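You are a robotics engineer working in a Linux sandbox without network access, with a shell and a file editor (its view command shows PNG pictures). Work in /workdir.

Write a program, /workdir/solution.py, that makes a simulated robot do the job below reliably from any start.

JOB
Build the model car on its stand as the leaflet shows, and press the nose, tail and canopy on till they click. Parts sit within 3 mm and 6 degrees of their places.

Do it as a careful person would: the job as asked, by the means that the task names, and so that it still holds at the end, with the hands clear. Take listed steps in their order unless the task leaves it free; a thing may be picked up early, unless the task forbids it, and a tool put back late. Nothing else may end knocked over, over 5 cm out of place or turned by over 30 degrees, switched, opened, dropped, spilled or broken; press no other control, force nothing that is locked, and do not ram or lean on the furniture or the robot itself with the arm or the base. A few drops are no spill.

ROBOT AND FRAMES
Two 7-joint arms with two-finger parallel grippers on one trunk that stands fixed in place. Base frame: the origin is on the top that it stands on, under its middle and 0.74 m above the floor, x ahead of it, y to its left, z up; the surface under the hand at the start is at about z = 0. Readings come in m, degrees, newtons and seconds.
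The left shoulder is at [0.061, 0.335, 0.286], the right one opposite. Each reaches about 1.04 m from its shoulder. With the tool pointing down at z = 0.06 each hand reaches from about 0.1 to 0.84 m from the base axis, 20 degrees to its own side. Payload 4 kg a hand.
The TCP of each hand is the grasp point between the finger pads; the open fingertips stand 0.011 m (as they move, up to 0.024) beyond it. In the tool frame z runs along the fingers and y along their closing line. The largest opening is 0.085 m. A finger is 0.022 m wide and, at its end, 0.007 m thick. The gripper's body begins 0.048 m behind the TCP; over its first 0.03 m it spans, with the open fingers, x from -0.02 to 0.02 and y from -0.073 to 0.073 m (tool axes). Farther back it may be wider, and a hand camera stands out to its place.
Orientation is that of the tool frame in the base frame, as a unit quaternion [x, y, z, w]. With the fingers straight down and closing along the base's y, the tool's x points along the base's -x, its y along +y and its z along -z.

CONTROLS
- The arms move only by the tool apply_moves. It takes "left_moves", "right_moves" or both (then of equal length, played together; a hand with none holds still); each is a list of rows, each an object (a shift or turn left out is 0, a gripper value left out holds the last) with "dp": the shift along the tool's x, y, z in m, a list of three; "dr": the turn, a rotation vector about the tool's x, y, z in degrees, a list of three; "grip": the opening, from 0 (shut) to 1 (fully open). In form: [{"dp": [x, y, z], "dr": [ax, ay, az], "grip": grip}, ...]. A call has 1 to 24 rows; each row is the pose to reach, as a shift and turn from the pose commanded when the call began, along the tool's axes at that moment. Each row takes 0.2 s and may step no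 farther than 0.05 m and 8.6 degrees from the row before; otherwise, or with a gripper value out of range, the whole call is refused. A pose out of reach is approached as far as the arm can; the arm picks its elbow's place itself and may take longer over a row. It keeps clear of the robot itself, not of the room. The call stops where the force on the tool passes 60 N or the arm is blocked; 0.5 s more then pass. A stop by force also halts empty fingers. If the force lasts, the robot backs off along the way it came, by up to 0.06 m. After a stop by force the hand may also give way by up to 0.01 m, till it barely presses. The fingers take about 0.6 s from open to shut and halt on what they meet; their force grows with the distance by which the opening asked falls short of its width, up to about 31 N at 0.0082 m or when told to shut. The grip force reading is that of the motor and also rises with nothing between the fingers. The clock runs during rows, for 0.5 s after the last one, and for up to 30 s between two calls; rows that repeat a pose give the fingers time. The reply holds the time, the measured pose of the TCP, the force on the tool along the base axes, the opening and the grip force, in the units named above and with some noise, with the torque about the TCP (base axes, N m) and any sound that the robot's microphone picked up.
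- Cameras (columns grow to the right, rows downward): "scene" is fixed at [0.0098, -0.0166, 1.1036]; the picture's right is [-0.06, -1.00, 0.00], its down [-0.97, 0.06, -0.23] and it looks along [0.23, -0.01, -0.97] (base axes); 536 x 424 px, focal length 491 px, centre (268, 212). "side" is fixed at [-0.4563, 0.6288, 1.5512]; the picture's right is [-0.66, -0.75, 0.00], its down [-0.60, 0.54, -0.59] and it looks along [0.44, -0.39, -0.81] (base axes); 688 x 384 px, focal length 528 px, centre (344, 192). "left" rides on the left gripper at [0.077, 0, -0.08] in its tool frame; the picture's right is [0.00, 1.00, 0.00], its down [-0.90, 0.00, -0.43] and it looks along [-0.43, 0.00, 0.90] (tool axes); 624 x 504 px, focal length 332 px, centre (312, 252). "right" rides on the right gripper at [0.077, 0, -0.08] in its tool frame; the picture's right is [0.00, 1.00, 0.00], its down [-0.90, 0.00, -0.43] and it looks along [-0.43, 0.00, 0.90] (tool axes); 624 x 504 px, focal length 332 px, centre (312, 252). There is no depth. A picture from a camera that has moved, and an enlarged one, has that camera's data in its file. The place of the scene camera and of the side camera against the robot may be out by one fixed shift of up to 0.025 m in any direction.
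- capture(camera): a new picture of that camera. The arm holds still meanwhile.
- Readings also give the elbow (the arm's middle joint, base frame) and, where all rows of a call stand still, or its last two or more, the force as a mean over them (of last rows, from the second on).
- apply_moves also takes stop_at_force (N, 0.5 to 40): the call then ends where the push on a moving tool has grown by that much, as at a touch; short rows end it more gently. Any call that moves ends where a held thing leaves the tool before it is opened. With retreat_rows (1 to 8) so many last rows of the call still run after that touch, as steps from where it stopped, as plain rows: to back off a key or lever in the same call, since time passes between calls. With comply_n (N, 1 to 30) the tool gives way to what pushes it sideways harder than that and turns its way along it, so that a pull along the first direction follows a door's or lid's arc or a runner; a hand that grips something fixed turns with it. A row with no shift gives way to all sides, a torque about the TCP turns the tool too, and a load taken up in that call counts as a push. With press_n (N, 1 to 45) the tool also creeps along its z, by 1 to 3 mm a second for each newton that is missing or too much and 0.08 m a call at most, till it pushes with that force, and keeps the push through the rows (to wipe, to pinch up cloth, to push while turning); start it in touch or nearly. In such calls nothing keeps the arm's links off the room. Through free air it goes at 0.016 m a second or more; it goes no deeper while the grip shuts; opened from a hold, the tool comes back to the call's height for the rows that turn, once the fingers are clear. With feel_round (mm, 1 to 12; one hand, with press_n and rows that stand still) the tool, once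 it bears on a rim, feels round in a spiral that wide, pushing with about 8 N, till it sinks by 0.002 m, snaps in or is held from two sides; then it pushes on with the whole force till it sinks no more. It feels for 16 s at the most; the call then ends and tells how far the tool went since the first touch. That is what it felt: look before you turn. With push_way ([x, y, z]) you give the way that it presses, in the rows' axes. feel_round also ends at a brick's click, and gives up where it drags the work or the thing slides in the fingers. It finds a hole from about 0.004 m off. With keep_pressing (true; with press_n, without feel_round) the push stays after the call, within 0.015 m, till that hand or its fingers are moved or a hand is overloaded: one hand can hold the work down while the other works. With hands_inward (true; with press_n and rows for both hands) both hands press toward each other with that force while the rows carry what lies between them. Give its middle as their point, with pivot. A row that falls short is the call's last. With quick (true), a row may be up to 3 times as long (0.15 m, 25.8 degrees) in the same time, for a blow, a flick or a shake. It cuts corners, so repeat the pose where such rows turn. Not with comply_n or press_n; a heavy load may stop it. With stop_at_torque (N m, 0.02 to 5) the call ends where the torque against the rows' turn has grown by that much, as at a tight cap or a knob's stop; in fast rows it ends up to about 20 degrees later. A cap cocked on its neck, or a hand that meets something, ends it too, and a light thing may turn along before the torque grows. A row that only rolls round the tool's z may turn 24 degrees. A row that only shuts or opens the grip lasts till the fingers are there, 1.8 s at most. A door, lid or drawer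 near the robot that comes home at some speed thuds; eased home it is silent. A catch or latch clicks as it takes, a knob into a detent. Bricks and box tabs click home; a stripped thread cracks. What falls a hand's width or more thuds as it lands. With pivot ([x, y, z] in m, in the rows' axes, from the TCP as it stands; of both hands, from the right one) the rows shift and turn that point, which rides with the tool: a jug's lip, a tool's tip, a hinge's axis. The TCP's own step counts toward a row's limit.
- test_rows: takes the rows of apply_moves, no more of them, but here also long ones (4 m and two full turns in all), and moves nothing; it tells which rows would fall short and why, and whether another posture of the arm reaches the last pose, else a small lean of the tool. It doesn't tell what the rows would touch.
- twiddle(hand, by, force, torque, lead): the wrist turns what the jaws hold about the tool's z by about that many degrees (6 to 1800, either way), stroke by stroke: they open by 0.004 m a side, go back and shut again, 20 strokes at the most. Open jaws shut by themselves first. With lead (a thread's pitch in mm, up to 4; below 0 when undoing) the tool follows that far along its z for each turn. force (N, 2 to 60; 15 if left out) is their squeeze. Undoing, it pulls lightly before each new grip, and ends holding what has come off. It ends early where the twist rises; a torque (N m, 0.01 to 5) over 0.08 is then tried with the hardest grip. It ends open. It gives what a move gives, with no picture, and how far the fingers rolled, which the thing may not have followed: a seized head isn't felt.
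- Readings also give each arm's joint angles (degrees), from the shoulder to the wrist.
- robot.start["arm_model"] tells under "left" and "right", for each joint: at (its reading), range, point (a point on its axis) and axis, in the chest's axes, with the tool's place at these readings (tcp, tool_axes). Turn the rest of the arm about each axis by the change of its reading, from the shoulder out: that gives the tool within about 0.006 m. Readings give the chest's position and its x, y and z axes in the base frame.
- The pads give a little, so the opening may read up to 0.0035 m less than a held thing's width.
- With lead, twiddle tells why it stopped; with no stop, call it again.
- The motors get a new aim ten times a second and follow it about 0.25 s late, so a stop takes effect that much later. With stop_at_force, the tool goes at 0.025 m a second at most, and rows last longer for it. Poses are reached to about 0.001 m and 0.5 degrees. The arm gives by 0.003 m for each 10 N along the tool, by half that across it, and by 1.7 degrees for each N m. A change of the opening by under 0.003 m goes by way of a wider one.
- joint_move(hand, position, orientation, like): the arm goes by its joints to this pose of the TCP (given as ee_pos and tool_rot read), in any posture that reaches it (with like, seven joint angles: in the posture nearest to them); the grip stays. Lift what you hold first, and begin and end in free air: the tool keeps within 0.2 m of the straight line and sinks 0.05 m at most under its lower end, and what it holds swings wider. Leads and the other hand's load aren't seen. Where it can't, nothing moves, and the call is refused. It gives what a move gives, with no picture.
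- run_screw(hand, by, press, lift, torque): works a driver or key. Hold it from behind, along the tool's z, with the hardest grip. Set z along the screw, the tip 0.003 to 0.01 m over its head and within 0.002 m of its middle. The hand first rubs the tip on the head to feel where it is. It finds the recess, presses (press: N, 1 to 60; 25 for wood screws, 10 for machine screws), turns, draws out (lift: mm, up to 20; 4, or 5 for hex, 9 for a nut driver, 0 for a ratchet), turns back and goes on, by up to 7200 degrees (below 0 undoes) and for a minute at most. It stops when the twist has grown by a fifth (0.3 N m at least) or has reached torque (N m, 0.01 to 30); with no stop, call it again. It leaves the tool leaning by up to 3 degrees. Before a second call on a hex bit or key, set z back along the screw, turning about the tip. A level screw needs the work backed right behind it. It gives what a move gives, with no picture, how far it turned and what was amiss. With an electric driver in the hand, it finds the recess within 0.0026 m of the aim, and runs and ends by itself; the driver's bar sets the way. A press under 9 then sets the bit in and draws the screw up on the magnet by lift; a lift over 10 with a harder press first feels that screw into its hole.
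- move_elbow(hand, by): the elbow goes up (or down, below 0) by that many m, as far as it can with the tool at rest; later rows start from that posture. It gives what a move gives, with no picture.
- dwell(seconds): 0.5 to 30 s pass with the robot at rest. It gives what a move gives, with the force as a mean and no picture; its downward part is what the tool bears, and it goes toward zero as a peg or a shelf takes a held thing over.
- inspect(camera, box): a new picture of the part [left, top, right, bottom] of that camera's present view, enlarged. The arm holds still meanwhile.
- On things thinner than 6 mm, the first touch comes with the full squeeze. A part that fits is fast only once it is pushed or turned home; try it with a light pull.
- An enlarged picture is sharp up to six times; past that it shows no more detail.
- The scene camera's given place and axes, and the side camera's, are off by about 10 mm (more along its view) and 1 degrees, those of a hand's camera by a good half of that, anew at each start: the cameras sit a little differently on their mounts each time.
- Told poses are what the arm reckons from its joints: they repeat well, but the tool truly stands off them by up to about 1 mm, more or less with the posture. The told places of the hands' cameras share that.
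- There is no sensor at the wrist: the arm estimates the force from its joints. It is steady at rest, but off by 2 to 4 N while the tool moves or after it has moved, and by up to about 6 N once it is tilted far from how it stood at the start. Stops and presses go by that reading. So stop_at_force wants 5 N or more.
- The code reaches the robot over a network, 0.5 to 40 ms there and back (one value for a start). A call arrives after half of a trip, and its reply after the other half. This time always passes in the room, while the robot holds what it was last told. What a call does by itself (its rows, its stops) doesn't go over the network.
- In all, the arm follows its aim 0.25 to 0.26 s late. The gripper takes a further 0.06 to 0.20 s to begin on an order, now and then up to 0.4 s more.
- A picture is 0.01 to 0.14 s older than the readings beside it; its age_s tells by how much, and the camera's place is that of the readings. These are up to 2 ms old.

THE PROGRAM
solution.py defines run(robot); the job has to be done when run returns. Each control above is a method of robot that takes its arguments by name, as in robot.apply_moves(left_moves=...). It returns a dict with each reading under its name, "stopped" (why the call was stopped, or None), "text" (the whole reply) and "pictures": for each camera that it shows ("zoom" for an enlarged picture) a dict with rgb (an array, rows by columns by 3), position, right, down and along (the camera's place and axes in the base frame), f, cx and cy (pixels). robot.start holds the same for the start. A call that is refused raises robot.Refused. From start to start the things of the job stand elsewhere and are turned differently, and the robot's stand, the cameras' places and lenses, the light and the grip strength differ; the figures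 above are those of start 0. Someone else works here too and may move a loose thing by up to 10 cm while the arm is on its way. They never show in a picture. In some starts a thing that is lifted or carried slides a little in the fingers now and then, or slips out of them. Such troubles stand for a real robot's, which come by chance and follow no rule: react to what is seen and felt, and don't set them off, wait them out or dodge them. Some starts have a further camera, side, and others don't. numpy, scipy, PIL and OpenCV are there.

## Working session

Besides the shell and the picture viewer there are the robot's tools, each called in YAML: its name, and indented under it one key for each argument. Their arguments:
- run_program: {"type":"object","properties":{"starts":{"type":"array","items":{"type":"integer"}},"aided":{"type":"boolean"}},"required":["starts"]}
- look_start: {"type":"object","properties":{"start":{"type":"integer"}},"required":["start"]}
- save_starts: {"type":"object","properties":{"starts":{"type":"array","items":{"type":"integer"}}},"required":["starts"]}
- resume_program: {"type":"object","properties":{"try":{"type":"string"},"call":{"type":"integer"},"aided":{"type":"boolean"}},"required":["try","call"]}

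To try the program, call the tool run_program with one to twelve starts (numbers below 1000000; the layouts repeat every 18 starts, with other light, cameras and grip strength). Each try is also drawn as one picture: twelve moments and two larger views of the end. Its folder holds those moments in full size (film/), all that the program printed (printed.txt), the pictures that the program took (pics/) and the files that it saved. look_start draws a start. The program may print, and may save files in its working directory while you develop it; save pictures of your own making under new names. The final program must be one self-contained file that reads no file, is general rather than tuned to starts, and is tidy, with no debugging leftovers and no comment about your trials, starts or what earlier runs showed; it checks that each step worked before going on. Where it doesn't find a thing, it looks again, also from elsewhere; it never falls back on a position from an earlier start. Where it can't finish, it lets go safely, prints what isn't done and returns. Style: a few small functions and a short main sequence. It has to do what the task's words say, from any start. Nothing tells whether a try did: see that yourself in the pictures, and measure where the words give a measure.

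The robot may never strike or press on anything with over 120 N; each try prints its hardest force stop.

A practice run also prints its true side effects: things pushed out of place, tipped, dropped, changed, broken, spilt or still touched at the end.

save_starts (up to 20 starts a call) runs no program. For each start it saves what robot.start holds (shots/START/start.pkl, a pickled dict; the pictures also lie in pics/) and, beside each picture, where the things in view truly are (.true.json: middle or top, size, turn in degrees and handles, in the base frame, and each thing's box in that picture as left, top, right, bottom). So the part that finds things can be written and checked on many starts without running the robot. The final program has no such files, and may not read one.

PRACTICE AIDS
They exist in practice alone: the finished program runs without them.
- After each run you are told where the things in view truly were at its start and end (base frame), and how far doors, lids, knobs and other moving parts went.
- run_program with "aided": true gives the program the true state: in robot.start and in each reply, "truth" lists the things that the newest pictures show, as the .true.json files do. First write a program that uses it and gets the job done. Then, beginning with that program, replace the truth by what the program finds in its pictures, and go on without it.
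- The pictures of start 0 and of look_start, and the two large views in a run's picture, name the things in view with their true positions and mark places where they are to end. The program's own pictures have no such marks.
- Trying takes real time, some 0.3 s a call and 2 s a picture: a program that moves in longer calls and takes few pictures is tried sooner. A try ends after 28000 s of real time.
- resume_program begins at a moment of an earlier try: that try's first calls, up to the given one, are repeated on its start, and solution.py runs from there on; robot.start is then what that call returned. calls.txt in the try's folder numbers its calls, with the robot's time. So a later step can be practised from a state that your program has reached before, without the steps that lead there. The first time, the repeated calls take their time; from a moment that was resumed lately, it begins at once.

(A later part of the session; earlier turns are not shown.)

```bash
cd /workdir && sed -n 880,1290p solution.py
```

```text
        return angles, np.where(norm(error, axis=1) < 0.002, spare, -90)


class Arm:
    """One arm with its gripper and camera.

    Its offsets bring the told places of its tool and camera into line with each other and with the other arm's,
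    and its mount corrects how the camera sits. What it holds is a body in the tool's frame. It travels above
    the skyline and left of the wall. Its troubles are the goals at which something went wrong.
    """

    def __init__(self, robot, name, sounds):
        self.robot, self.name, self.reply, self.sounds = robot, name, robot.start, sounds
        self.side = 1 if name == 'left' else -1
        self.linkage = Linkage(robot.start['arm_model'][name], robot.start['chest position'])
        self.tool_offset, self.camera_offset, self.mount, self.board_colour = np.zeros(3), np.zeros(3), np.eye(4), None
        self.held, self.held_width, self.skyline, self.wall, self.troubles = None, 0, 0.1, -np.inf, []
        self.aim = self.goal = self.start_tool = self.tool

    def reading(self, what):
        return np.array(self.reply[f'{self.name}_{what}'])

    @property
    def tool(self):
        return pose(self.reading('ee_pos') + self.tool_offset, Rotation.from_quat(self.reading('tool_rot')).as_matrix())

    @property
    def opening(self):
        return float(self.reading('width'))

    @property
    def elbow_room(self):
        return self.reading('elbow')[1] - self.wall

    @property
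    def grasp(self):
        return Grasp(inv(self.held.pose), self.held_width)

    def shift_readings(self, shift):
        self.tool_offset, self.aim = self.tool_offset + shift, pose(shift) @ self.aim

    def strain(self, tools):
        """How awkward it is to take each pose, and to back off and rise from it; endless where that can't be done."""
        tools = np.reshape(tools, (-1, 4, 4))
        cornered = (tools[:, 0, 3] < 0.08) & (tools[:, 1, 3] < self.wall + 0.25)
        costs, fair = np.full(len(tools), np.inf), (tools[:, 2, 2] < -0.3) & ~cornered
        if fair.any():
            low = np.array([tools[fair], tools[fair] @ BACK_OFF])
            spare = self.linkage.postures([low, raised(low, 0.17)])[1].reshape(4, -1).min(0)
            costs[fair] = np.where(spare > 2, 30 / spare, np.inf)
        for trouble in self.troubles:
            costs += (norm((tools - trouble)[:, :2, 3], axis=1) < 0.08) * (1 + 5 * (angle_between(trouble, tools) < 20))
        costs += 6 * (1 + tools[:, 2, 2]) + 40 * np.maximum(-self.side * tools[:, 1, 3] - 0.1, 0)
        return np.where(costs < 32, costs, np.inf)

    def call(self, control, **arguments):
        """Runs one of the robot's controls and notes what was heard; gives the reply."""
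        try:
            reply = control(**arguments)
        except self.robot.Refused as refusal:
            raise OutOfReach(f'the {self.name} arm refused: {refusal}') from refusal
        self.sounds += [line for line in reply['text'].splitlines() if line.startswith('heard')]
        return reply

    def follow(self, path, opening=None, **options):
        """Moves through the poses, a row each; gives why it stopped early, if it did."""
        grip = {} if opening is None else {'grip': float(np.clip(opening / FULLY_OPEN, 0, 1))}
        for first in range(0, len(path), 24):
            steps = inv(self.aim) @ np.array(path[first:first + 24])
            rows = [{'dp': step[:3, 3].tolist(), 'dr': rotation_vector(step).tolist(), **grip} for step in steps]
            self.reply = self.call(self.robot.apply_moves, **{f'{self.name}_moves': rows}, **options)
            if stopped := self.arrive(self.aim @ steps[-1]):
                return stopped
        return None

    def arrive(self, aim):
        """Takes note of where a move ended and whether the part is still held; gives why it fell short, if it did."""
        stopped = self.reply['stopped'] or ('out of reach' if 'out of reach' in self.reply['text'] else None)
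        self.aim = self.tool if stopped else aim
        if self.held and ('left the tool' in (stopped or '') or self.opening < min(self.held_width - 4 * MM, 4 * MM)):
            name, self.held = self.held.shape.name, None
            raise Slip(f'the {name} slipped out of the fingers')
        return stopped

    def glide(self, waypoints, opening=None, pace=0.65):
        """Moves through free air along the waypoints, easing in and out, and comes to rest."""
        poses = np.array([self.aim, *waypoints])
        steps = inv(poses[:-1]) @ poses[1:]
        rows = np.maximum(norm(steps[:, :3, 3], axis=1) / 0.045, norm(rotation_vector(steps), axis=1) / 8) / pace
        marks = np.concatenate([[0], np.cumsum(rows + 1e-6)])
        speeds = np.array([0.4] + [1] * int(marks[-1] + 0.95) + [0.5, 0.15, 0])
        places = np.interp(np.cumsum(speeds) / speeds.sum() * marks[-1], marks, np.arange(len(marks)))
        legs = np.minimum(places.astype(int), len(steps) - 1)
        stopped = self.follow([between(poses[k], poses[k + 1], at - k) for k, at in zip(legs, places)], opening)
        if stopped or norm((self.tool - self.aim)[:3, 3]) > 5 * MM or angle_between(self.tool, self.aim) > 3:
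            self.aim = self.tool
            raise Setback(stopped) if self.reply['stopped'] else OutOfReach(f'the {self.name} arm fell short')
        self.aim = between(self.aim, self.tool, 0.4)

    def creep(self, goal, force, speed=0.01):
        """Moves slowly to the goal, or till it meets that force; gives how far from the goal it ended."""
        rows = max(norm((goal - self.aim)[:3, 3]) / (0.2 * speed), angle_between(goal, self.aim) / 3)
        self.follow([between(self.aim, goal, share) for share in np.linspace(0, 1, int(rows) + 2)[1:]], stop_at_force=force)
        return norm((goal - self.tool)[:3, 3])

    def aloft(self, tools, spare=0.0):
        """The poses, raised till the hand and what it holds are that far above the skyline."""
        lowest = (np.array(tools)[..., 2, :3] @ self.held.corners.T).min(-1) if self.held else -0.05
        return raised(tools, self.skyline + spare - np.minimum(lowest, -0.03))

    def travel(self, goal, opening=None):
        """Goes up, across and down to the goal: by rows, or by the joints to untangle the arm or keep its elbow off the wall."""
        self.goal, ends = goal, self.aloft([self.aim, goal])
        first, last = self.linkage.postures(ends)[0]
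        across, joints, _ = self.linkage.forward(np.radians(np.linspace(first, last, 3 + int(abs(last - first).max() / 10))))
        across[:, 0, 3] = np.clip(across[:, 0, 3], min(*ends[:, 0, 3], 0.2), max(*ends[:, 0, 3], 0.35))
        across[:, 1, 3] = np.maximum(across[:, 1, 3], self.wall + 0.115)
        across[:, 2, 3] = np.linspace(*ends[:, 2, 3], len(across))
        room = joints[:, 3, 1] - self.wall
        self.raise_elbow(min(room[0] - 0.07, 0.4))
        tangled = abs(first - self.reading('joint angles')).max() > 100
        if tangled or room[-1] < min(room[0] - 0.02, 0.25):
            with suppress(OutOfReach):
                return self.swing(goal, last, opening)
        with suppress(OutOfReach):
            return self.cross([ends[0], *self.aloft(across[1:-1]), ends[1], goal], opening, min(room.min() - 0.04, 0.2))
        return self.swing(goal, last, opening)

    def cross(self, route, opening, least_room):
        """Glides along a route, in short stretches while the elbow is near the wall; gives up if it is left less room."""
        while route:
            room = self.elbow_room
            count = int(np.clip((room - 0.1) / 0.06, 1, len(route)))
            self.glide(route[:count], opening)
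            route = route[count:]
            if self.elbow_room < min(least_room, room - 5 * MM):
                raise OutOfReach(f'the {self.name} elbow nears the wall')

    def raise_elbow(self, room):
        """Brings an elbow that has strayed toward the wall back up, till it has that much room."""
        for _ in range(5):
            if self.elbow_room < room:
                with suppress(OutOfReach):
                    self.reply = self.call(self.robot.move_elbow, hand=self.name, by=0.2)
                    self.arrive(self.aim)

    def swing(self, goal, angles, opening):
        """Goes to the goal from above, taking on the posture nearest to these joint angles."""
        start, end = self.aloft([self.aim, goal], 0.05)
        with suppress(OutOfReach):
            self.glide([start])
        self.reply = self.call(self.robot.joint_move, hand=self.name, position=(end[:3, 3] - self.tool_offset).tolist(),
                               orientation=Rotation.from_matrix(end[:3, :3]).as_quat().tolist(), like=angles.tolist())
        if stopped := self.arrive(end):
            raise Setback(stopped)
        self.glide([goal], opening)

    def take(self, body, grasp):
        """Moves the open fingers round the body and shuts them on it."""
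        tool = body.pose @ grasp.tool
        self.glide([tool @ pose(-0.055 * Z)], grasp.width + SPREAD, pace=0.4)
        if self.creep(tool, 10, speed=0.025) > 3 * MM:
            raise Setback(f'something is in the way of the {body.shape.name}')
        self.follow([self.aim] * 2, 0)
        if abs(self.opening - grasp.width) > 4 * MM:
            self.let_go(max(self.opening, grasp.width) + SPREAD)
            raise Setback(f'the {body.shape.name} was not caught')
        self.held, self.held_width = body.moved(inv(self.tool)), max(self.opening, grasp.width)

    def let_go(self, opening):
        """Opens the fingers that far and backs off."""
        self.held = None
        self.follow([self.aim] * 2, opening)
        self.glide([self.aim @ BACK_OFF], pace=0.3)

    def touch(self, tool):
        """Comes down with shut fingers till they touch something, which they should at this pose."""
        self.travel(pose(0.05 * Z) @ tool, 0)
        self.creep(pose(0.02 * Z) @ tool, 7, speed=0.025)
        self.creep(pose(-MM * Z) @ tool, 7)

    def lift_off(self):
        """Rises from what the fingers have been pressing."""
        self.aim = self.tool
        self.follow([pose(rise * Z) @ self.aim for rise in (0.005, 0.015, 0.025, 0.025, 0.025)])
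        self.aim = self.tool

    def look(self, points=None, border=0.0):
        """A picture from the hand, enlarged to these points and a border (m) round them."""
        setting = self.camera_offset, self.mount, [hand_at(self.tool, self.opening)], self.board_colour
        if points is None:
            return View(self.call(self.robot.capture, camera=self.name)['pictures'][self.name], *setting)
        whole = View(self.robot.start['pictures'][self.name])
        whole.pose = self.tool @ inv(self.start_tool) @ whole.told @ self.mount
        pixels = np.clip(whole.project(points), 0, whole.size)
        needed = np.ptp(pixels, axis=0) + 2 * border * whole.scale(points.mean(0))
        size = whole.size * np.clip((needed / whole.size).max(), 1 / 6, 0.98)
        corner = np.clip((pixels.min(0) + pixels.max(0) - size) / 2, 0, whole.size - size)
        reply = self.call(self.robot.inspect, camera=self.name, box=[round(value) for value in (*corner, *(corner + size))])
        return View(reply['pictures']['zoom'], *setting)


# ---------------------------------------------------------------- looking

def levelled(car):
    return frame((*car[:2, 3], 0), Z, car[:3, 0])


def match_chassis(view, car):
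    guesses = [pose(Z * z * MM) @ car @ turn(Z, yaw) for z in range(-28, 29, 4) for yaw in (-4, -2, 0, 2, 4)]
    return match(view, [Body(CHASSIS, guess) for guess in guesses], 0.025, tries=5, count=1000)


def scattered(body, reach, yaws):
    """Guesses at a body that may stand that far off, and be turned."""
    shifts = np.arange(-reach, reach + MM, 0.03)
    return [body.moved(pose((x, y, 0)) @ turn(Z, yaw, body.centre)) for x, y, yaw in product(shifts, shifts, yaws)]


def overlook(arm, point):
    """A picture from high over a point of the table."""
    arm.travel(downward((*point[:2], 0.36), 0) @ turn(Y, 12), FULLY_OPEN)
    return arm.look()


def find_car(arm):
    """Looks for the chassis from high up and then closely, from one place after another; gives the car's pose."""
    for aside in (0, 0.25, -0.15):
        _, rough = find_stand(overlook(arm, (0.32, aside * arm.side)))
        above = downward((*rough.centre[:2], 0.25), 0)
        if arm.strain(above)[0] < np.inf:
            arm.travel(above)
            view = arm.look(rough.corners, 0.07)
            score, chassis = match_chassis(view, rough.pose)
            if score > LIKELY:
                return levelled(front_first(view, chassis.pose))
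    raise Setback('the chassis is not to be seen')


def common_shift(readings):
    """From pairs of the tool's and its camera's poses: the level shift of the tool that keeps the camera fixed on it."""
    effects = np.vstack([np.column_stack([X, Y, tool[:3, :3]]) for tool, _ in readings])
    gaps = np.hstack([(camera - tool)[:3, 3] for tool, camera in readings])
    return np.linalg.lstsq(effects, gaps, rcond=None)[0][:3] * (1, 1, 0)


def calibrate(arm):
    """Looks at the chassis from several sides to learn how the camera sits on the hand; gives the car's pose."""
    car, overview, sights = find_car(arm), arm.look(), []
    readings = [(arm.tool, overview.told)]
    for heading, aside in ((0, 0.07), (0, -0.07), (-45, 0), (70, 0.05), (130, 0)):
        arm.travel(downward((*car[:2, 3], 0.16), -heading * arm.side) @ pose(Y * aside))
        view = arm.look(Body(STAND, car).corners, 0.02)
        readings.append((arm.tool, view.told))
        score, chassis = match_chassis(view, car)
        if score > 0.5:
            sights.append((view.told, inv(view.pose) @ chassis.pose))
    if len(sights) < 4:
        raise Setback('the chassis is not seen clearly')

    def unpack(values):
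        return twist(values[:6]), pose((*values[6:8], 0)) @ car @ turn(Z, values[8])

    def misses(values):
        mount, placed = unpack(values)
        return np.ravel([apply(told @ mount @ seen - placed, box(0.05, 0.03, (0.04, 0.06))) for told, seen in sights])

    solved = least_squares(misses, np.zeros(9), loss='soft_l1', f_scale=0.2 * MM)
    if solved.fun.std() > 0.4 * MM:
        raise Setback('the views of the chassis do not agree')
    arm.shift_readings(common_shift(readings))
    arm.board_colour, (arm.mount, car) = board_colour(overview, car), unpack(solved.x)
    return car


def survey(arm, bench, point, width, lost=None):
    """Looks down on the table round a point and notes the parts that lie there; a lost one may lie anyhow, even on the car."""
    def near(spot):
        ahead, aside, _ = spot - bench.board[:3, 3]
        return abs(spot[1] - point[1]) < width and -0.31 < ahead < (0.26 if lost else 0.22) and abs(aside) < 0.6

    arm.travel(downward((*point[:2], 0.36), 0) @ turn(Y, 12), FULLY_OPEN)
    view = arm.look()
    bench.loose = [body for body in bench.loose if body.score > SURE or not near(body.centre)]
    for colour in [lost.colour] if lost else PALETTE:
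        parts, tried = [lost] if lost else bench.wanted(colour), []
        while any(map(bench.missing, parts)):
            spots = [(spot, reach) for spot, reach in likely_spots(view, bench, colour, lost)
                     if near(spot) and all(norm(spot - other) > 0.008 for other in tried)]
            if not spots:
                break
            spot, reach = spots[0]
            tried.append(spot)
            close = arm.look(spot[None], 0.06 + reach)
            score, body = identify(close, bench, parts, spot, reach, anyhow=bool(lost))
            if score > LIKELY and not any(bench.in_place(body, step, 0.01) for step in LEAFLET[:bench.done]):
                bench.loose.append(body)


def see_loose(arm, bench, body):
    """Looks closely at a loose part and notes how it lies; gives it if that is much as was thought."""
    bench.loose.remove(body)
    view, part = arm.look(body.corners, 0.015), body.shape
    score, seen = best(settle(view, bench, guess) for guess in (body, slide(view, body, 0.008)[1]))
    afresh = identify(view, bench, bench.wanted(part.colour), apply(body.pose, part.coloured.centre), 0.008)
    score, seen = likeliest(view, [(1.03 * score, seen), afresh])
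    seen.pose = min(seen.pose @ seen.shape.twins, key=lambda twin: angle_between(twin, body.pose))
    shift, angle = norm(seen.centre - body.centre), angle_between(seen.pose, body.pose)
    if score < (DOUBTFUL if shift < 3 * MM and angle < 5 else LIKELY):
        raise Setback(f'the {part.name} is no longer there')
    bench.loose.append(seen)
    if seen.shape is not part or shift > 8 * MM or angle > 25:
        raise Setback(f'the {part.name} lies otherwise')
    return seen


def see_held(arm, trust=0.02):
    """Finds how the part sits in the fingers, between which it may have slid and turned. Trust favours how it last sat."""
    body, tool = arm.held.moved(arm.tool), arm.tool
    view, pads = arm.look(body.corners, 0.012), apply(tool, 0.015 * Z)
    unmoved_score, unmoved = refine(view, body, reaches=FINE[2:], slack=UNMOVED)
    shown = len(view.edges(body, (), 600)[0])
    for widest, enough in (((0, 6, 0), 0.62), ((24, 90, 18), 0.42)):
        turns = [turn(axis, angle, pads) for axis, most in zip(tool[:3, :3].T, widest) if most for angle in range(-most, most + 1, 6)]
        guesses = [body.moved(pose(depth * MM * tool[:3, 2]) @ turned) for turned in turns for depth in (-4, 0, 4, 8)]
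        guesses = [guess for guess in guesses if len(view.edges(guess, (), 600)[0]) >= 0.6 * shown]
        slid_score, slid = match(view, guesses, 0.01, tries=3 + len(turns) // 4)
        score, seen = best([refine(view, body, reaches=FINE), (slid_score - 0.04, slid)])
        if score < unmoved_score + trust:
            seen = unmoved
        if body.shape is PANEL:
            score, seen = likeliest(view, [(1.03 * score, seen)] + [refine(view, seen.reversed(axis)) for axis in (X, Y, Z)])
        if score > enough:
            arm.held = seen.moved(inv(tool))
            return
    raise Setback(f'the {body.shape.name} is not to be seen in the fingers')


def confirm_car(arm, bench, seen):
    """Looks from higher up whether the car really stands where it was seen, and notes its place if it has been moved."""
    here = arm.aim
    arm.travel(downward((*bench.car[:2, 3], 0.25), 0))
    view, held = arm.look(), [arm.held.moved(arm.tool)] if arm.held else []
    fits = [match(view, guesses, reach, held, 8, slack=UPRIGHT, count=3000)[1]
            for guesses, reach in (([seen], 0.003), (scattered(seen, 0.09, range(-30, 31, 3)), 0.018))]
    score, found = best((support(view, body, held, 4500, 0.8 * MM), body) for body in fits)
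    if score < 0.5:
        raise Setback('the car is not to be seen')
    if norm(found.centre - seen.centre) > 3 * MM:
        bench.car = levelled(found.pose)
        raise Setback('the stand has been moved')
    arm.travel(here)


def see_car(arm, bench, part):
    """The car's pose as the arm sees it from where it is, past that part."""
    built, options = bench.built, {'slack': UPRIGHT, 'count': 3000}
    view = arm.look(built.corners)
    moved_score, moved = match(view, [built], 0.006, [part], **options)
    _, seen = best([refine(view, built, [part], FINE, **options), (moved_score - 0.08, moved)])
    if support(view, seen, [part], 4500, 0.8 * MM) < 0.65:
        confirm_car(arm, bench, seen)
    bench.car = levelled(seen.pose)
    return seen.pose


def see_mounted(arm, bench, step):
    """Whether the part looks fully down in its place, and the part as seen near there (None if it is not)."""
    arm.follow([arm.aim] * 2, FULLY_OPEN)
    car = see_car(arm, bench, Body(step.part, bench.car @ step.place))
    body, built = Body(step.part, car @ step.place), [Body(bench.built.shape, car)]
    view = arm.look(body.corners, 0.015)
    down_score, down = best([refine(view, body, built, FINE, slack=SEATED), match(view, [body], 0.004, built, slack=SEATED)])
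    guesses = [body.moved(pose(height * MM * Z) @ turn(axis, 12, body.centre))
               for height in np.arange(3, step.guided + 10, 4) for axis in (0 * X, X, -X, Y, -Y)]
    free_score, free = match(view, guesses, 0.006, built)
    score, seen = best([(down_score, down), (free_score - 0.1, free)])
    coloured = view.colours[step.part.colour][view.mask([Body(step.part.coloured, seen.pose)])]
    return seen is down, replace(seen, score=score) if score > 0.42 and coloured.sum() > 0.3 * len(coloured) else None


# ---------------------------------------------------------------- choosing grasps and places

SPREAD = 8 * MM
RELEASE = 4 * MM
TO_WALL = 0.645
TO_LEAFLET = 0.2
ROBOT_FEET = np.array([(x + 0.055 * np.cos(a), y + 0.055 * np.sin(a), z)
                       for x, y in ((0.01, 0), (0.061, 0.335), (0.061, -0.335))
                       for a in np.arange(0, 6.28, 0.15) for z in np.arange(0, 0.4, 0.01)])


def cheapest(options, extra_cost, enough=12):
    """Of entries (cost, *option), an option that costs least with its extra cost, which is worked out only as needed."""
    least, chosen = np.inf, None
    for cost, *option in sorted(options, key=lambda entry: entry[0]):
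        if cost >= least or not enough:
            break
        total = cost + extra_cost(*option)
        enough -= bool(total < np.inf)
        if total < least:
            least, chosen = total, option
    return chosen


def tightness(gap):
    return 3 * MM / gap if gap > MM else np.inf


class Room:
    """The room that there is for a hand between the things on the bench, apart from one. With leeway, it may brush them."""
```

```bash
cd /workdir && sed -n 1290,1740p solution.py
```

```text
    """The room that there is for a hand between the things on the bench, apart from one. With leeway, it may brush them."""

    def __init__(self, bench, apart_from=None, leeway=0):
        clouds = [body.cloud for body in (Body(CHOCKS, bench.board), bench.built, *bench.loose) if body is not apart_from]
        self.bench, self.points = bench, np.vstack([ROBOT_FEET, apply(bench.board, BOARD.ridges[0, ::3]), *clouds])
        reached = (apart_from.cloud - bench.board[:3, 3]) @ (1, 0, -0.5) if apart_from else ()
        self.leeway, self.to_leaflet = leeway, np.max(reached, initial=TO_LEAFLET) + 3 * leeway

    def gap(self, tool, opening):
        """How far the hand keeps from the things, the ground, the leaflet, and the walls behind it and to the right."""
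        hand = hand_at(tool, opening), Body(WRIST_AND_CAMERA, tool)
        corners = np.vstack([body.corners for body in hand])
        ahead, aside, up = (corners - self.bench.board[:3, 3]).T
        outer = np.minimum(np.where(up < 0.28, np.where(abs(aside) < 0.27, self.to_leaflet, 0.25) + up / 2, 0.43) - ahead, TO_WALL - 0.035 + aside).min()
        gap = min(outer, self.bench.gap(corners)) + self.leeway
        return gap if gap < 0 else min(gap, *(body.clearance(self.points) + self.leeway for body in hand))

    def holding_cost(self, tool, width):
        """How tight it is to come to this pose with open fingers and to shut them there, or the other way round."""
        cost = 0
        for back, opening in ((0, width), (0, width + SPREAD), (0.025, width + SPREAD), (0.06, FULLY_OPEN)):
            if cost < np.inf:
                cost = max(cost, tightness(self.gap(tool @ pose(-back * Z), opening)))
        return cost

    def release_height(self, tool, width, most):
        """How far above this pose, at which a part sits in its place, there is room to let go; endless if over most (mm)."""
        heights = np.arange(0, most + 0.1, 0.5) * MM if tool[2, 2] < -0.8 else ()
        first = bisect_left(heights, True, key=lambda height: all(
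            self.gap(pose(height * Z) @ tool, opening) > 0.6 * MM for opening in (width + RELEASE, width)))
        return heights[first] if first < len(heights) else np.inf

    def free_spots(self, radius):
        """Points on the ground near the car with that much room round them, each with a cost."""
        spots = np.array(list(product(np.arange(-0.06, 0.15, 0.03), np.arange(-0.45, 0.46, 0.03), [0]))) + self.bench.board[:3, 3]
        spots[:, 2] = self.bench.ground(spots)
        spare = KDTree(self.points[:, :2]).query(spots[:, :2])[0] - radius
        return [(0.1 / room + 5 * abs(spot[1]), spot) for room, spot in zip(spare, spots) if room > 0.005]


class Picks:
    """The ways for the arms to pick up one of these loose parts, each as (cost, arm, body, grasp); with leeway, also askew."""

    def __init__(self, bench, arms, bodies, leeway=0):
        self.bench, self.arms, self.part = bench, arms, bodies[0].shape
        grasps = self.part.grasps + (self.part.skewed_grasps if leeway else [])
        self.rooms, self.costs, self.ways = {body: Room(bench, body, leeway) for body in bodies}, {}, []
        for arm, body in product(arms, bodies):
            strains = arm.strain(body.pose @ [grasp.tool for grasp in grasps])
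            self.ways += [(strain + grasp.cost, arm, body, grasp) for strain, grasp in zip(strains, grasps) if strain < np.inf]

    def cost(self, _, body, grasp):
        if (body, grasp) not in self.costs:
            self.costs[body, grasp] = self.rooms[body].holding_cost(body.pose @ grasp.tool, grasp.width)
        return self.costs[body, grasp]

    def to_mount(self, step):
        """The best pick after which the same hand can mount the part."""
        options = []
        for arm, twin in product(self.arms, self.part.twins):
            ways, place = [way for way in self.ways if way[1] is arm], self.bench.car @ step.place @ twin
            strains = arm.strain([place @ grasp.tool for *_, grasp in ways]) if ways else []
            options += [(cost + strain + 6 * np.arccos(-0.999 * pick[2].tool[2, 2]), *pick, place) for (cost, *pick), strain in zip(ways, strains)]

        def extra_cost(arm, body, grasp, place):
            cost = self.cost(arm, body, grasp)
            return cost + (cost < np.inf and 400 * self.rooms[body].release_height(place @ grasp.tool, grasp.width, step.guided - 1.5))

        chosen = cheapest(options, extra_cost)
        return chosen and chosen[:3]

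    def to_stand_up(self):
        """The best pick after which the same hand can set the part down upright."""
        return cheapest([way for way in self.ways if stands_it_up(self.part, way[3])], self.cost)

    def to_hand_over(self):
        """The best pick after which the other hand can take the part from above, followed by that second grasp."""
        seconds = [grasp for grasp in self.part.grasps if stands_it_up(self.part, grasp)]
        firm = [way for way in self.ways if way[3].cost < 9]
        options = [(cost + second.cost + 8 * (1 + second.tool[2, 2]), *pick, second)
                   for (cost, *pick), second in product(firm, seconds) if -0.75 < pick[2].tool[:3, 2] @ second.tool[:3, 2] < 0.3]

        def extra_cost(arm, body, grasp, second):
            cost = self.cost(arm, body, grasp)
            cost += cost < np.inf and 2 * tightness(gap_between_hands(grasp, second) - MM)
            return cost + (cost < np.inf and plan_meeting(self.bench, arm, self.arms[arm.side > 0], grasp, second)[0])

        return cheapest(options, extra_cost)

    def to_shift(self):
        """A pick of any kind, by preference a roomy one."""
        return cheapest(self.ways, lambda *pick: 4 * self.cost(*pick))


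@cache
def stands_it_up(part, grasp):
    lowest = min(body.corners[:, 2].min() for body in (hand_at(grasp.tool, grasp.width + SPREAD), Body(WRIST_AND_CAMERA, grasp.tool)))
    return grasp.tool[2, 2] < -0.45 and lowest > part.corners[:, 2].min() + 2 * MM


def gap_between_hands(first, second):
    """How far two open hands keep from each other when they have these grasps on one part."""
    hands = [(hand_at(grasp.tool, grasp.width + SPREAD), hand_at(grasp.tool, grasp.width), Body(WRIST_AND_CAMERA, grasp.tool))
             for grasp in (first, second)]
    return min(one.clearance(apply(other.pose, other.shape.ridges[0, ::2]))
               for ones, others in (hands, hands[::-1]) for one, other in product(ones, others))


def plan_meeting(bench, giver, taker, first, second):
    """The cost of the best place left of the car for passing a part from one grasp to the other, and the giver's pose there."""
    towards, back = first.tool[:3, 2], second.tool[:3, 2]
    middle = frame((first.tool + second.tool)[:3, 3] / 2, -towards - back, towards - back)
    parts = np.array([pose((x, bench.car[1, 3] + aside, 0.15)) @ turn(Z, yaw - 90 * giver.side) @ inv(middle)
                      for x, aside, yaw in product(bench.board[0, 3] + np.array([0.03, 0.09]), (0.18, 0.24), (-25, 0, 25))])
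    costs = giver.strain(parts @ first.tool) + taker.strain(parts @ second.tool)
    return costs.min(), parts[costs.argmin()] @ first.tool


def plan_drag(bench, arms, body):
    """An arm, its pose with the shut fingertips on top of a part, and a shift after which the part can be picked up."""
    room, cloud = Room(bench), body.cloud
    top = cloud[(cloud[:, 2] - 2 * norm((cloud - body.centre)[:, :2], axis=1)).argmax()]
    touches = np.array([downward(top, heading) @ turn(Y, lean) @ pose(-fingertip(0) * Z)
                        for heading in range(0, 360, 30) for lean in (0, 30)])
    shifts = [length * way for length in (0.03, 0.06, 0.1) for way in compass(12)]
    for shift in sorted(shifts, key=lambda shift: 0.2 * norm(shift) - body.moved(pose(shift)).clearance(room.points, 0.03)):
        path = [pose(share * shift) for share in (0, 0.1, 0.25, 0.5, 0.75, 1)]
        gaps = [min(bench.gap(apply(at, cloud)), body.moved(at).clearance(room.points)) for at in path]
        if min(gaps) > min(gaps[0], 0) - MM and Picks(bench, arms, [body.moved(path[-1])]).to_shift():
            options = [(strain, arm, touch) for arm in arms
                       for strain, touch in zip(arm.strain(touches) + arm.strain(path[-1] @ touches), touches)]
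            if chosen := cheapest(options, lambda _, touch: tightness(min(room.gap(at @ touch, 0) for at in path))):
                return *chosen, shift
    return None


def plan_mount(bench, arm, step):
    """Which way round the held part goes into its place in the car's frame, and at what height to let go of it."""
    room, places = Room(bench), step.place @ step.part.twins

    def height(place):
        return room.release_height(bench.car @ place @ arm.grasp.tool, arm.held_width, step.guided)

    chosen = cheapest(zip(arm.strain(bench.car @ places @ arm.grasp.tool), places), lambda place: 400 * height(place))
    return chosen and (chosen[0], height(chosen[0]))


def plan_set_down(bench, arms, arm):
    """Where to set the held part down so that the next pick gets it further: upright, else on a side, else as it hangs."""
    room, part, options = Room(bench), arm.held.shape, []
    spots = room.free_spots(part.radius)
    later = np.minimum(arm.strain([downward(spot, 0) for _, spot in spots]), 15)
    spots = leading(((-cost - strain - 5 * norm(spot - arm.tool[:3, 3]), spot) for (cost, spot), strain in zip(spots, later)), 100)
    ups = [(50 * (1 - up[2]), up) for up in part.rests] + [(150, -arm.grasp.tool[:3, 2])]
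    for (cost, up), yaw, (merit, spot) in product(ups, range(0, 360, 30), spots[:16] + spots[16::8]):
        body = resting(part, up, yaw)
        options.append((cost - merit, body.moved(pose(spot - (*body.centre[:2], body.corners[:, 2].min())))))
    strains = arm.strain([body.pose for _, body in options] @ arm.grasp.tool)
    options = [(cost + strain, body) for (cost, body), strain in zip(options, strains)]

    def holding_cost(body):
        return room.holding_cost(pose(MM * Z) @ body.pose @ arm.grasp.tool, arm.held_width)

    def leads_on(body):
        picks = Picks(bench, arms, [body])
        return picks.to_mount(LEAFLET[bench.done]) if body.pose[2, 2] > 0.9 else picks.to_stand_up() or picks.to_hand_over()

    roomy = (body for cost, body in sorted(options, key=lambda entry: entry[0]) if cost + holding_cost(body) < np.inf)
    chosen = list(islice(filter(leads_on, islice(roomy, 0, 90, 3)), 1))
    chosen = chosen or cheapest(options, lambda body: min(holding_cost(body), 200), 500)
    if not chosen:
        raise Setback(f'there is nowhere to set the {part.name} down')
    return chosen[0]


# ---------------------------------------------------------------- the job

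ATTEMPTS = 20
LEEWAY = 1.5 * MM
NUDGES = MM * np.array([0 * X, 0 * X, X, -X, 0 * X, 0.7 * Y, -0.7 * Y])


class Job:
    """The two arms at the bench."""

    def __init__(self, robot):
        self.bench, self.sounds = Bench(np.eye(4)), []
        self.arms = [Arm(robot, name, self.sounds) for name in ('left', 'right')]
        self.working = self.arms[0]
        self.start_afresh()

    def start_afresh(self):
        """Forgets what was heard and what went wrong in the last step."""
        self.lost_at, self.checks_due, self.nudges, self.leeway = None, 0, cycle(NUDGES), LEEWAY
        self.sounds.clear()

    def park(self, arm):
        place = downward((0.35, self.bench.board[1, 3] + 0.53 * arm.side, 0.25), 0)
        if not np.allclose(arm.aim, place, atol=0.03):
            arm.travel(place)

    def use(self, arm):
        """Gets the other arm out of this one's way."""
        self.park(self.arms[arm.side > 0])
        self.working = arm
        return arm

    def persist(self, action, *arguments):
        """Tries an action till it reports success, getting the hands free after each setback."""
        reason = 'no grasp led to its place'
        for _ in range(ATTEMPTS):
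            try:
                if action(*arguments):
                    return
            except Setback as setback:
                print(f'Setback: {setback}.')
                reason, self.lost_at = setback, self.working.tool[:3, 3]
                self.working.troubles += [self.working.goal] * setback.weight
                self.get_clear()
        raise Setback(reason)

    def get_clear(self):
        """Draws each hand back from whatever it is near."""
        for arm in self.arms:
            if arm.tool[2, 3] < 0.22:
                with suppress(Setback):
                    arm.glide([pose(0.05 * Z) @ arm.tool if arm.held else arm.tool @ BACK_OFF], pace=0.3)

    def get_ready(self, arm):
        """Calibrates an arm's camera, brings the second arm into line with the first, and looks over the arm's side."""
        arm.camera_offset = np.zeros(3)
        car = calibrate(self.use(arm))
        if self.arms[arm.side > 0].board_colour is None:
            self.bench, arm.wall = Bench(car), car[1, 3] - TO_WALL
        elif norm(offset := (self.bench.car - car)[:3, 3]) < 5 * MM:
            arm.camera_offset = offset
            arm.shift_readings(offset)
        else:
            self.bench.car = car
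        for aside in (0.13, 0.4):
            survey(arm, self.bench, self.bench.board[:3, 3] + (0.02, aside * arm.side, 0), 0.19)
        return True

    def find(self, part):
        """The loose parts of this kind. If one is missing, looks for it where it was lost, and then all round."""
        bench, middle = self.bench, self.bench.board[:3, 3]
        stretches = [middle + (ahead, aside * side, 0) for ahead, aside, side in product((0.06, -0.02), (0.25, 0.05, 0.45), SIDES)]
        looks = [(point, 0.3, None) for point in stretches] + [(point, 0.15, part) for point in stretches[:6]]
        if self.lost_at is not None and bench.missing(part):
            bench.forget_near(self.lost_at)
            near = np.clip(self.lost_at, middle - (0, 0.45, 0), middle + (0.06, 0.45, 0))
            looks = [(near, 0.25, None), (near, 0.15, part)] + looks
        for point, width, lost in looks:
            if not bench.missing(part, LIKELY if lost or self.lost_at is None else SURE):
                break
            survey(self.use(self.arms[int(point[1] < middle[1])]), bench, point, width, lost)
        found = [body for body in bench.loose if body.shape is part]
        if not found:
            bench.loose, self.checks_due = [], 1
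            raise Setback(f'no {part.name} is to be seen')
        in_the_way = [body for body in found if bench.ground(body.corners).max() > 0.02
                      and not any(bench.in_place(body, later) for later in LEAFLET[bench.done + 1:])]
        return in_the_way or found

    def fetch(self, step):
        """Picks the step's part up, turning it over from hand to hand if need be; gives the arm that holds it."""
        bodies = self.find(step.part)
        picks = Picks(self.bench, self.arms, bodies)
        plan = (picks.to_mount(step) or picks.to_stand_up() or picks.to_hand_over() or picks.to_shift()
                or Picks(self.bench, self.arms, bodies, self.leeway).to_shift())
        if not plan:
            self.bench.loose = [body for body in self.bench.loose if body.shape is not step.part and body.score > SURE]
            if any(self.bench.in_place(body, step) for body in bodies):
                self.checks_due = 1
            else:
                self.drag(bodies[0])
            self.bench.forget_near(bodies[0].centre)
            self.leeway = min(self.leeway + LEEWAY, 3 * LEEWAY)
            for arm in self.arms:
                arm.troubles.clear()
            raise Setback(f'the {step.part.name} cannot be gripped where it lies')
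        arm, body, grasp, *second = plan
        self.use(arm).travel(body.pose @ grasp.tool @ BACK_OFF, FULLY_OPEN)
        body = see_loose(arm, self.bench, body)
        self.bench.loose.remove(body)
        arm.take(body, grasp)
        arm.glide([pose(0.05 * Z) @ arm.aim], pace=0.4)
        see_held(arm)
        return self.hand_over(arm, *second) if second else arm

    def drag(self, body):
        """Draws a part to where there is more room, under the shut fingertips."""
        if plan := plan_drag(self.bench, self.arms, body):
            arm, touch, shift = plan
            self.use(arm).touch(touch)
            arm.follow([pose(share * shift) @ arm.aim for share in np.linspace(0, 1, 16)], press_n=7)
            arm.lift_off()

    def hand_over(self, giver, grasp):
        """Passes the held part to the other arm, and gives that arm."""
        taker = self.arms[giver.side > 0]
        giver.travel(plan_meeting(self.bench, giver, taker, giver.grasp, grasp)[1])
        taker.travel(giver.tool @ giver.held.pose @ grasp.tool @ pose(-0.1 * Z), grasp.width + SPREAD)
        see_held(giver)
        body, gap = giver.held.moved(giver.tool), gap_between_hands(giver.grasp, grasp)
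        if gap < 0.5 * MM or angle_between(taker.aim, body.pose @ grasp.tool) > 30:
            raise Setback('the hands would meet')
        taker.take(body, grasp)
        self.working = taker
        giver.let_go(giver.held_width + SPREAD)
        giver.glide([giver.aim @ pose(-0.03 * Z)])
        see_held(self.use(taker))
        return taker

    def set_down(self, arm):
        """Puts the held part on a free spot."""
        with suppress(Setback):
            see_held(arm)
        body = plan_set_down(self.bench, self.arms, self.use(arm))
        arm.travel(pose(0.045 * Z) @ body.pose @ arm.grasp.tool)
        with suppress(Setback):
            see_held(arm)
        goal = body.pose @ arm.grasp.tool
        if arm.creep(pose(0.008 * Z) @ goal, 7, speed=0.025) < 3 * MM:
            arm.creep(pose(-0.5 * MM * Z) @ goal, 7)
        self.bench.loose.append(arm.held.moved(arm.tool))
        arm.let_go(arm.held_width + SPREAD)

    def line_up(self, arm, place, trust):
        """Looks at the held part and at the car; gives the tool's pose that seats the part, if that is right below."""
        see_held(arm, trust)
        goal = see_car(arm, self.bench, arm.held.moved(arm.tool)) @ place @ arm.grasp.tool
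        return goal if norm((goal - arm.tool)[:2, 3]) < 5 * MM and angle_between(goal, arm.tool) < 6 else None

    def insert(self, arm, step, place, height):
        """Lowers the held part from over its place, the last bit by feel; tells whether it went in."""
        entry, outward = (step.guided + 7) * MM * Z, 1.5 * MM * unit(self.bench.car[:3, :2] @ step.position[:2])
        if (goal := self.line_up(arm, place, 0.02)) is None:
            return False
        arm.glide([raised(pose(outward) @ goal, arm.aim[2, 3])])
        if arm.creep(pose(entry + outward) @ goal, 8, speed=0.025) > 2 * MM or (goal := self.line_up(arm, place, 0.15)) is None:
            return False
        goal = pose(goal[:3, :3] @ next(self.nudges) * (1, 1, 0)) @ goal
        arm.glide([pose(entry) @ goal])
        self.sounds.clear()
        arm.creep(pose(height * Z) @ goal, 8)
        return (arm.tool - goal)[2, 3] < max(height + MM, step.guided * MM)

    def mount(self, arm, step):
        """Carries the held part to its place, puts it in and lets go; tells whether this grasp allowed that."""
        for _ in range(4):
            if not (plan := plan_mount(self.bench, arm, step)):
                return False
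            place, height = plan
            over = pose((arm.skyline - Body(step.part, place).corners[:, 2].min()) * Z)
            arm.travel(over @ self.bench.car @ place @ arm.grasp.tool)
            if self.insert(arm, step, place, height):
                self.checks_due = 2
                arm.let_go(arm.held_width + RELEASE)
                return True
            arm.glide([raised(arm.aim, arm.goal[2, 3])], pace=0.3)
        raise Setback(f'the {step.part.name} does not go into its place')

    def clicked(self):
        return any(word in sound for sound in self.sounds for word in ('snap', 'click'))

    def press(self, step):
        """Presses the part with the shut fingers, harder and harder if it is to click; gives how high it then stands."""
        touch = downward(apply(self.bench.car @ step.place, np.multiply(step.top, MM)) + fingertip(0) * Z, 0)
        arm = self.use(min(self.arms, key=lambda arm: arm.strain(touch)[0] + 3 * (arm is not self.working)))
        arm.touch(touch)
        for force in (8, 12, 17, 24, 32) if step.clicks else (8,):
            if step.clicks and self.clicked():
                break
            arm.follow([arm.aim] * 6, press_n=force)
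            arm.aim = arm.tool
        proud = (arm.tool - touch)[2, 3]
        arm.lift_off()
        arm.glide([touch @ BACK_OFF], pace=0.3)
        return proud

    def attempt(self, step):
        """One try at a step of the leaflet; tells whether its part now sits in its place."""
        for arm in self.arms:
            if arm.held:
                self.set_down(arm)
        place = (self.bench.car @ step.place)[:3, 3]
        if self.checks_due:
            self.working.travel(downward(place + 0.11 * Z, 0))
            return self.make_sure(step)
        try:
            return self.mount(self.fetch(step), step) and self.make_sure(step)
        except Slip:
            self.checks_due = int(norm(self.working.tool[:2, 3] - place[:2]) < 0.04)
            raise

    def make_sure(self, step):
        """Looks at the part that was put on, and presses it home if it is to click or may not be fully down."""
        down, seen = see_mounted(self.working, self.bench, step)
        if down and self.bench.in_place(seen, step, 1.1 * MM, 3, SURE) and not step.clicks:
            return True
        if self.bench.in_place(seen, step):
            proud = self.press(step)
            _, seen = see_mounted(self.working, self.bench, step)
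            if -5 * MM < proud < 2 * MM and self.bench.in_place(seen, step, 2.6 * MM, 7, SURE) and (self.clicked() or not step.clicks):
                return True
        self.checks_due -= 1
        self.bench.loose += [Body(step.part, seen.pose)] if seen and not self.checks_due else []
        raise Setback(f'the {step.part.name} does not sit in its place')

    def carry_out(self, step):
        for arm in self.arms:
            arm.skyline, arm.troubles = self.bench.built.corners[:, 2].max() + 0.015, []
        self.persist(self.attempt, step)
        self.bench.done += 1
        self.start_afresh()

    def leave(self):
        """Sets down what is still held and takes both hands away from the car."""
        for arm in sorted(self.arms, key=lambda arm: arm is not self.working):
            if arm.held:
                self.set_down(arm)
            self.park(arm)
        return True

    def empty_hands(self):
        """Lowers what is still held onto whatever lies below it, and lets go."""
        for arm in self.arms:
            if arm.held:
                with suppress(Setback):
                    arm.creep(pose(-arm.held.moved(arm.tool).corners[:, 2].min() * Z) @ arm.aim, 7, speed=0.025)
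                    arm.let_go(arm.held_width + SPREAD)


def run(robot):
    job = Job(robot)
    try:
        for arm in reversed(job.arms):
            job.persist(job.get_ready, arm)
        for step in LEAFLET:
            job.carry_out(step)
        print('The car is built.')
    except Setback as setback:
        print(f"Stopped: {setback}. Not mounted: {', '.join(step.part.name for step in LEAFLET[job.bench.done:])}.")
    with suppress(Setback):
        job.persist(job.leave)
    job.empty_hands()
```

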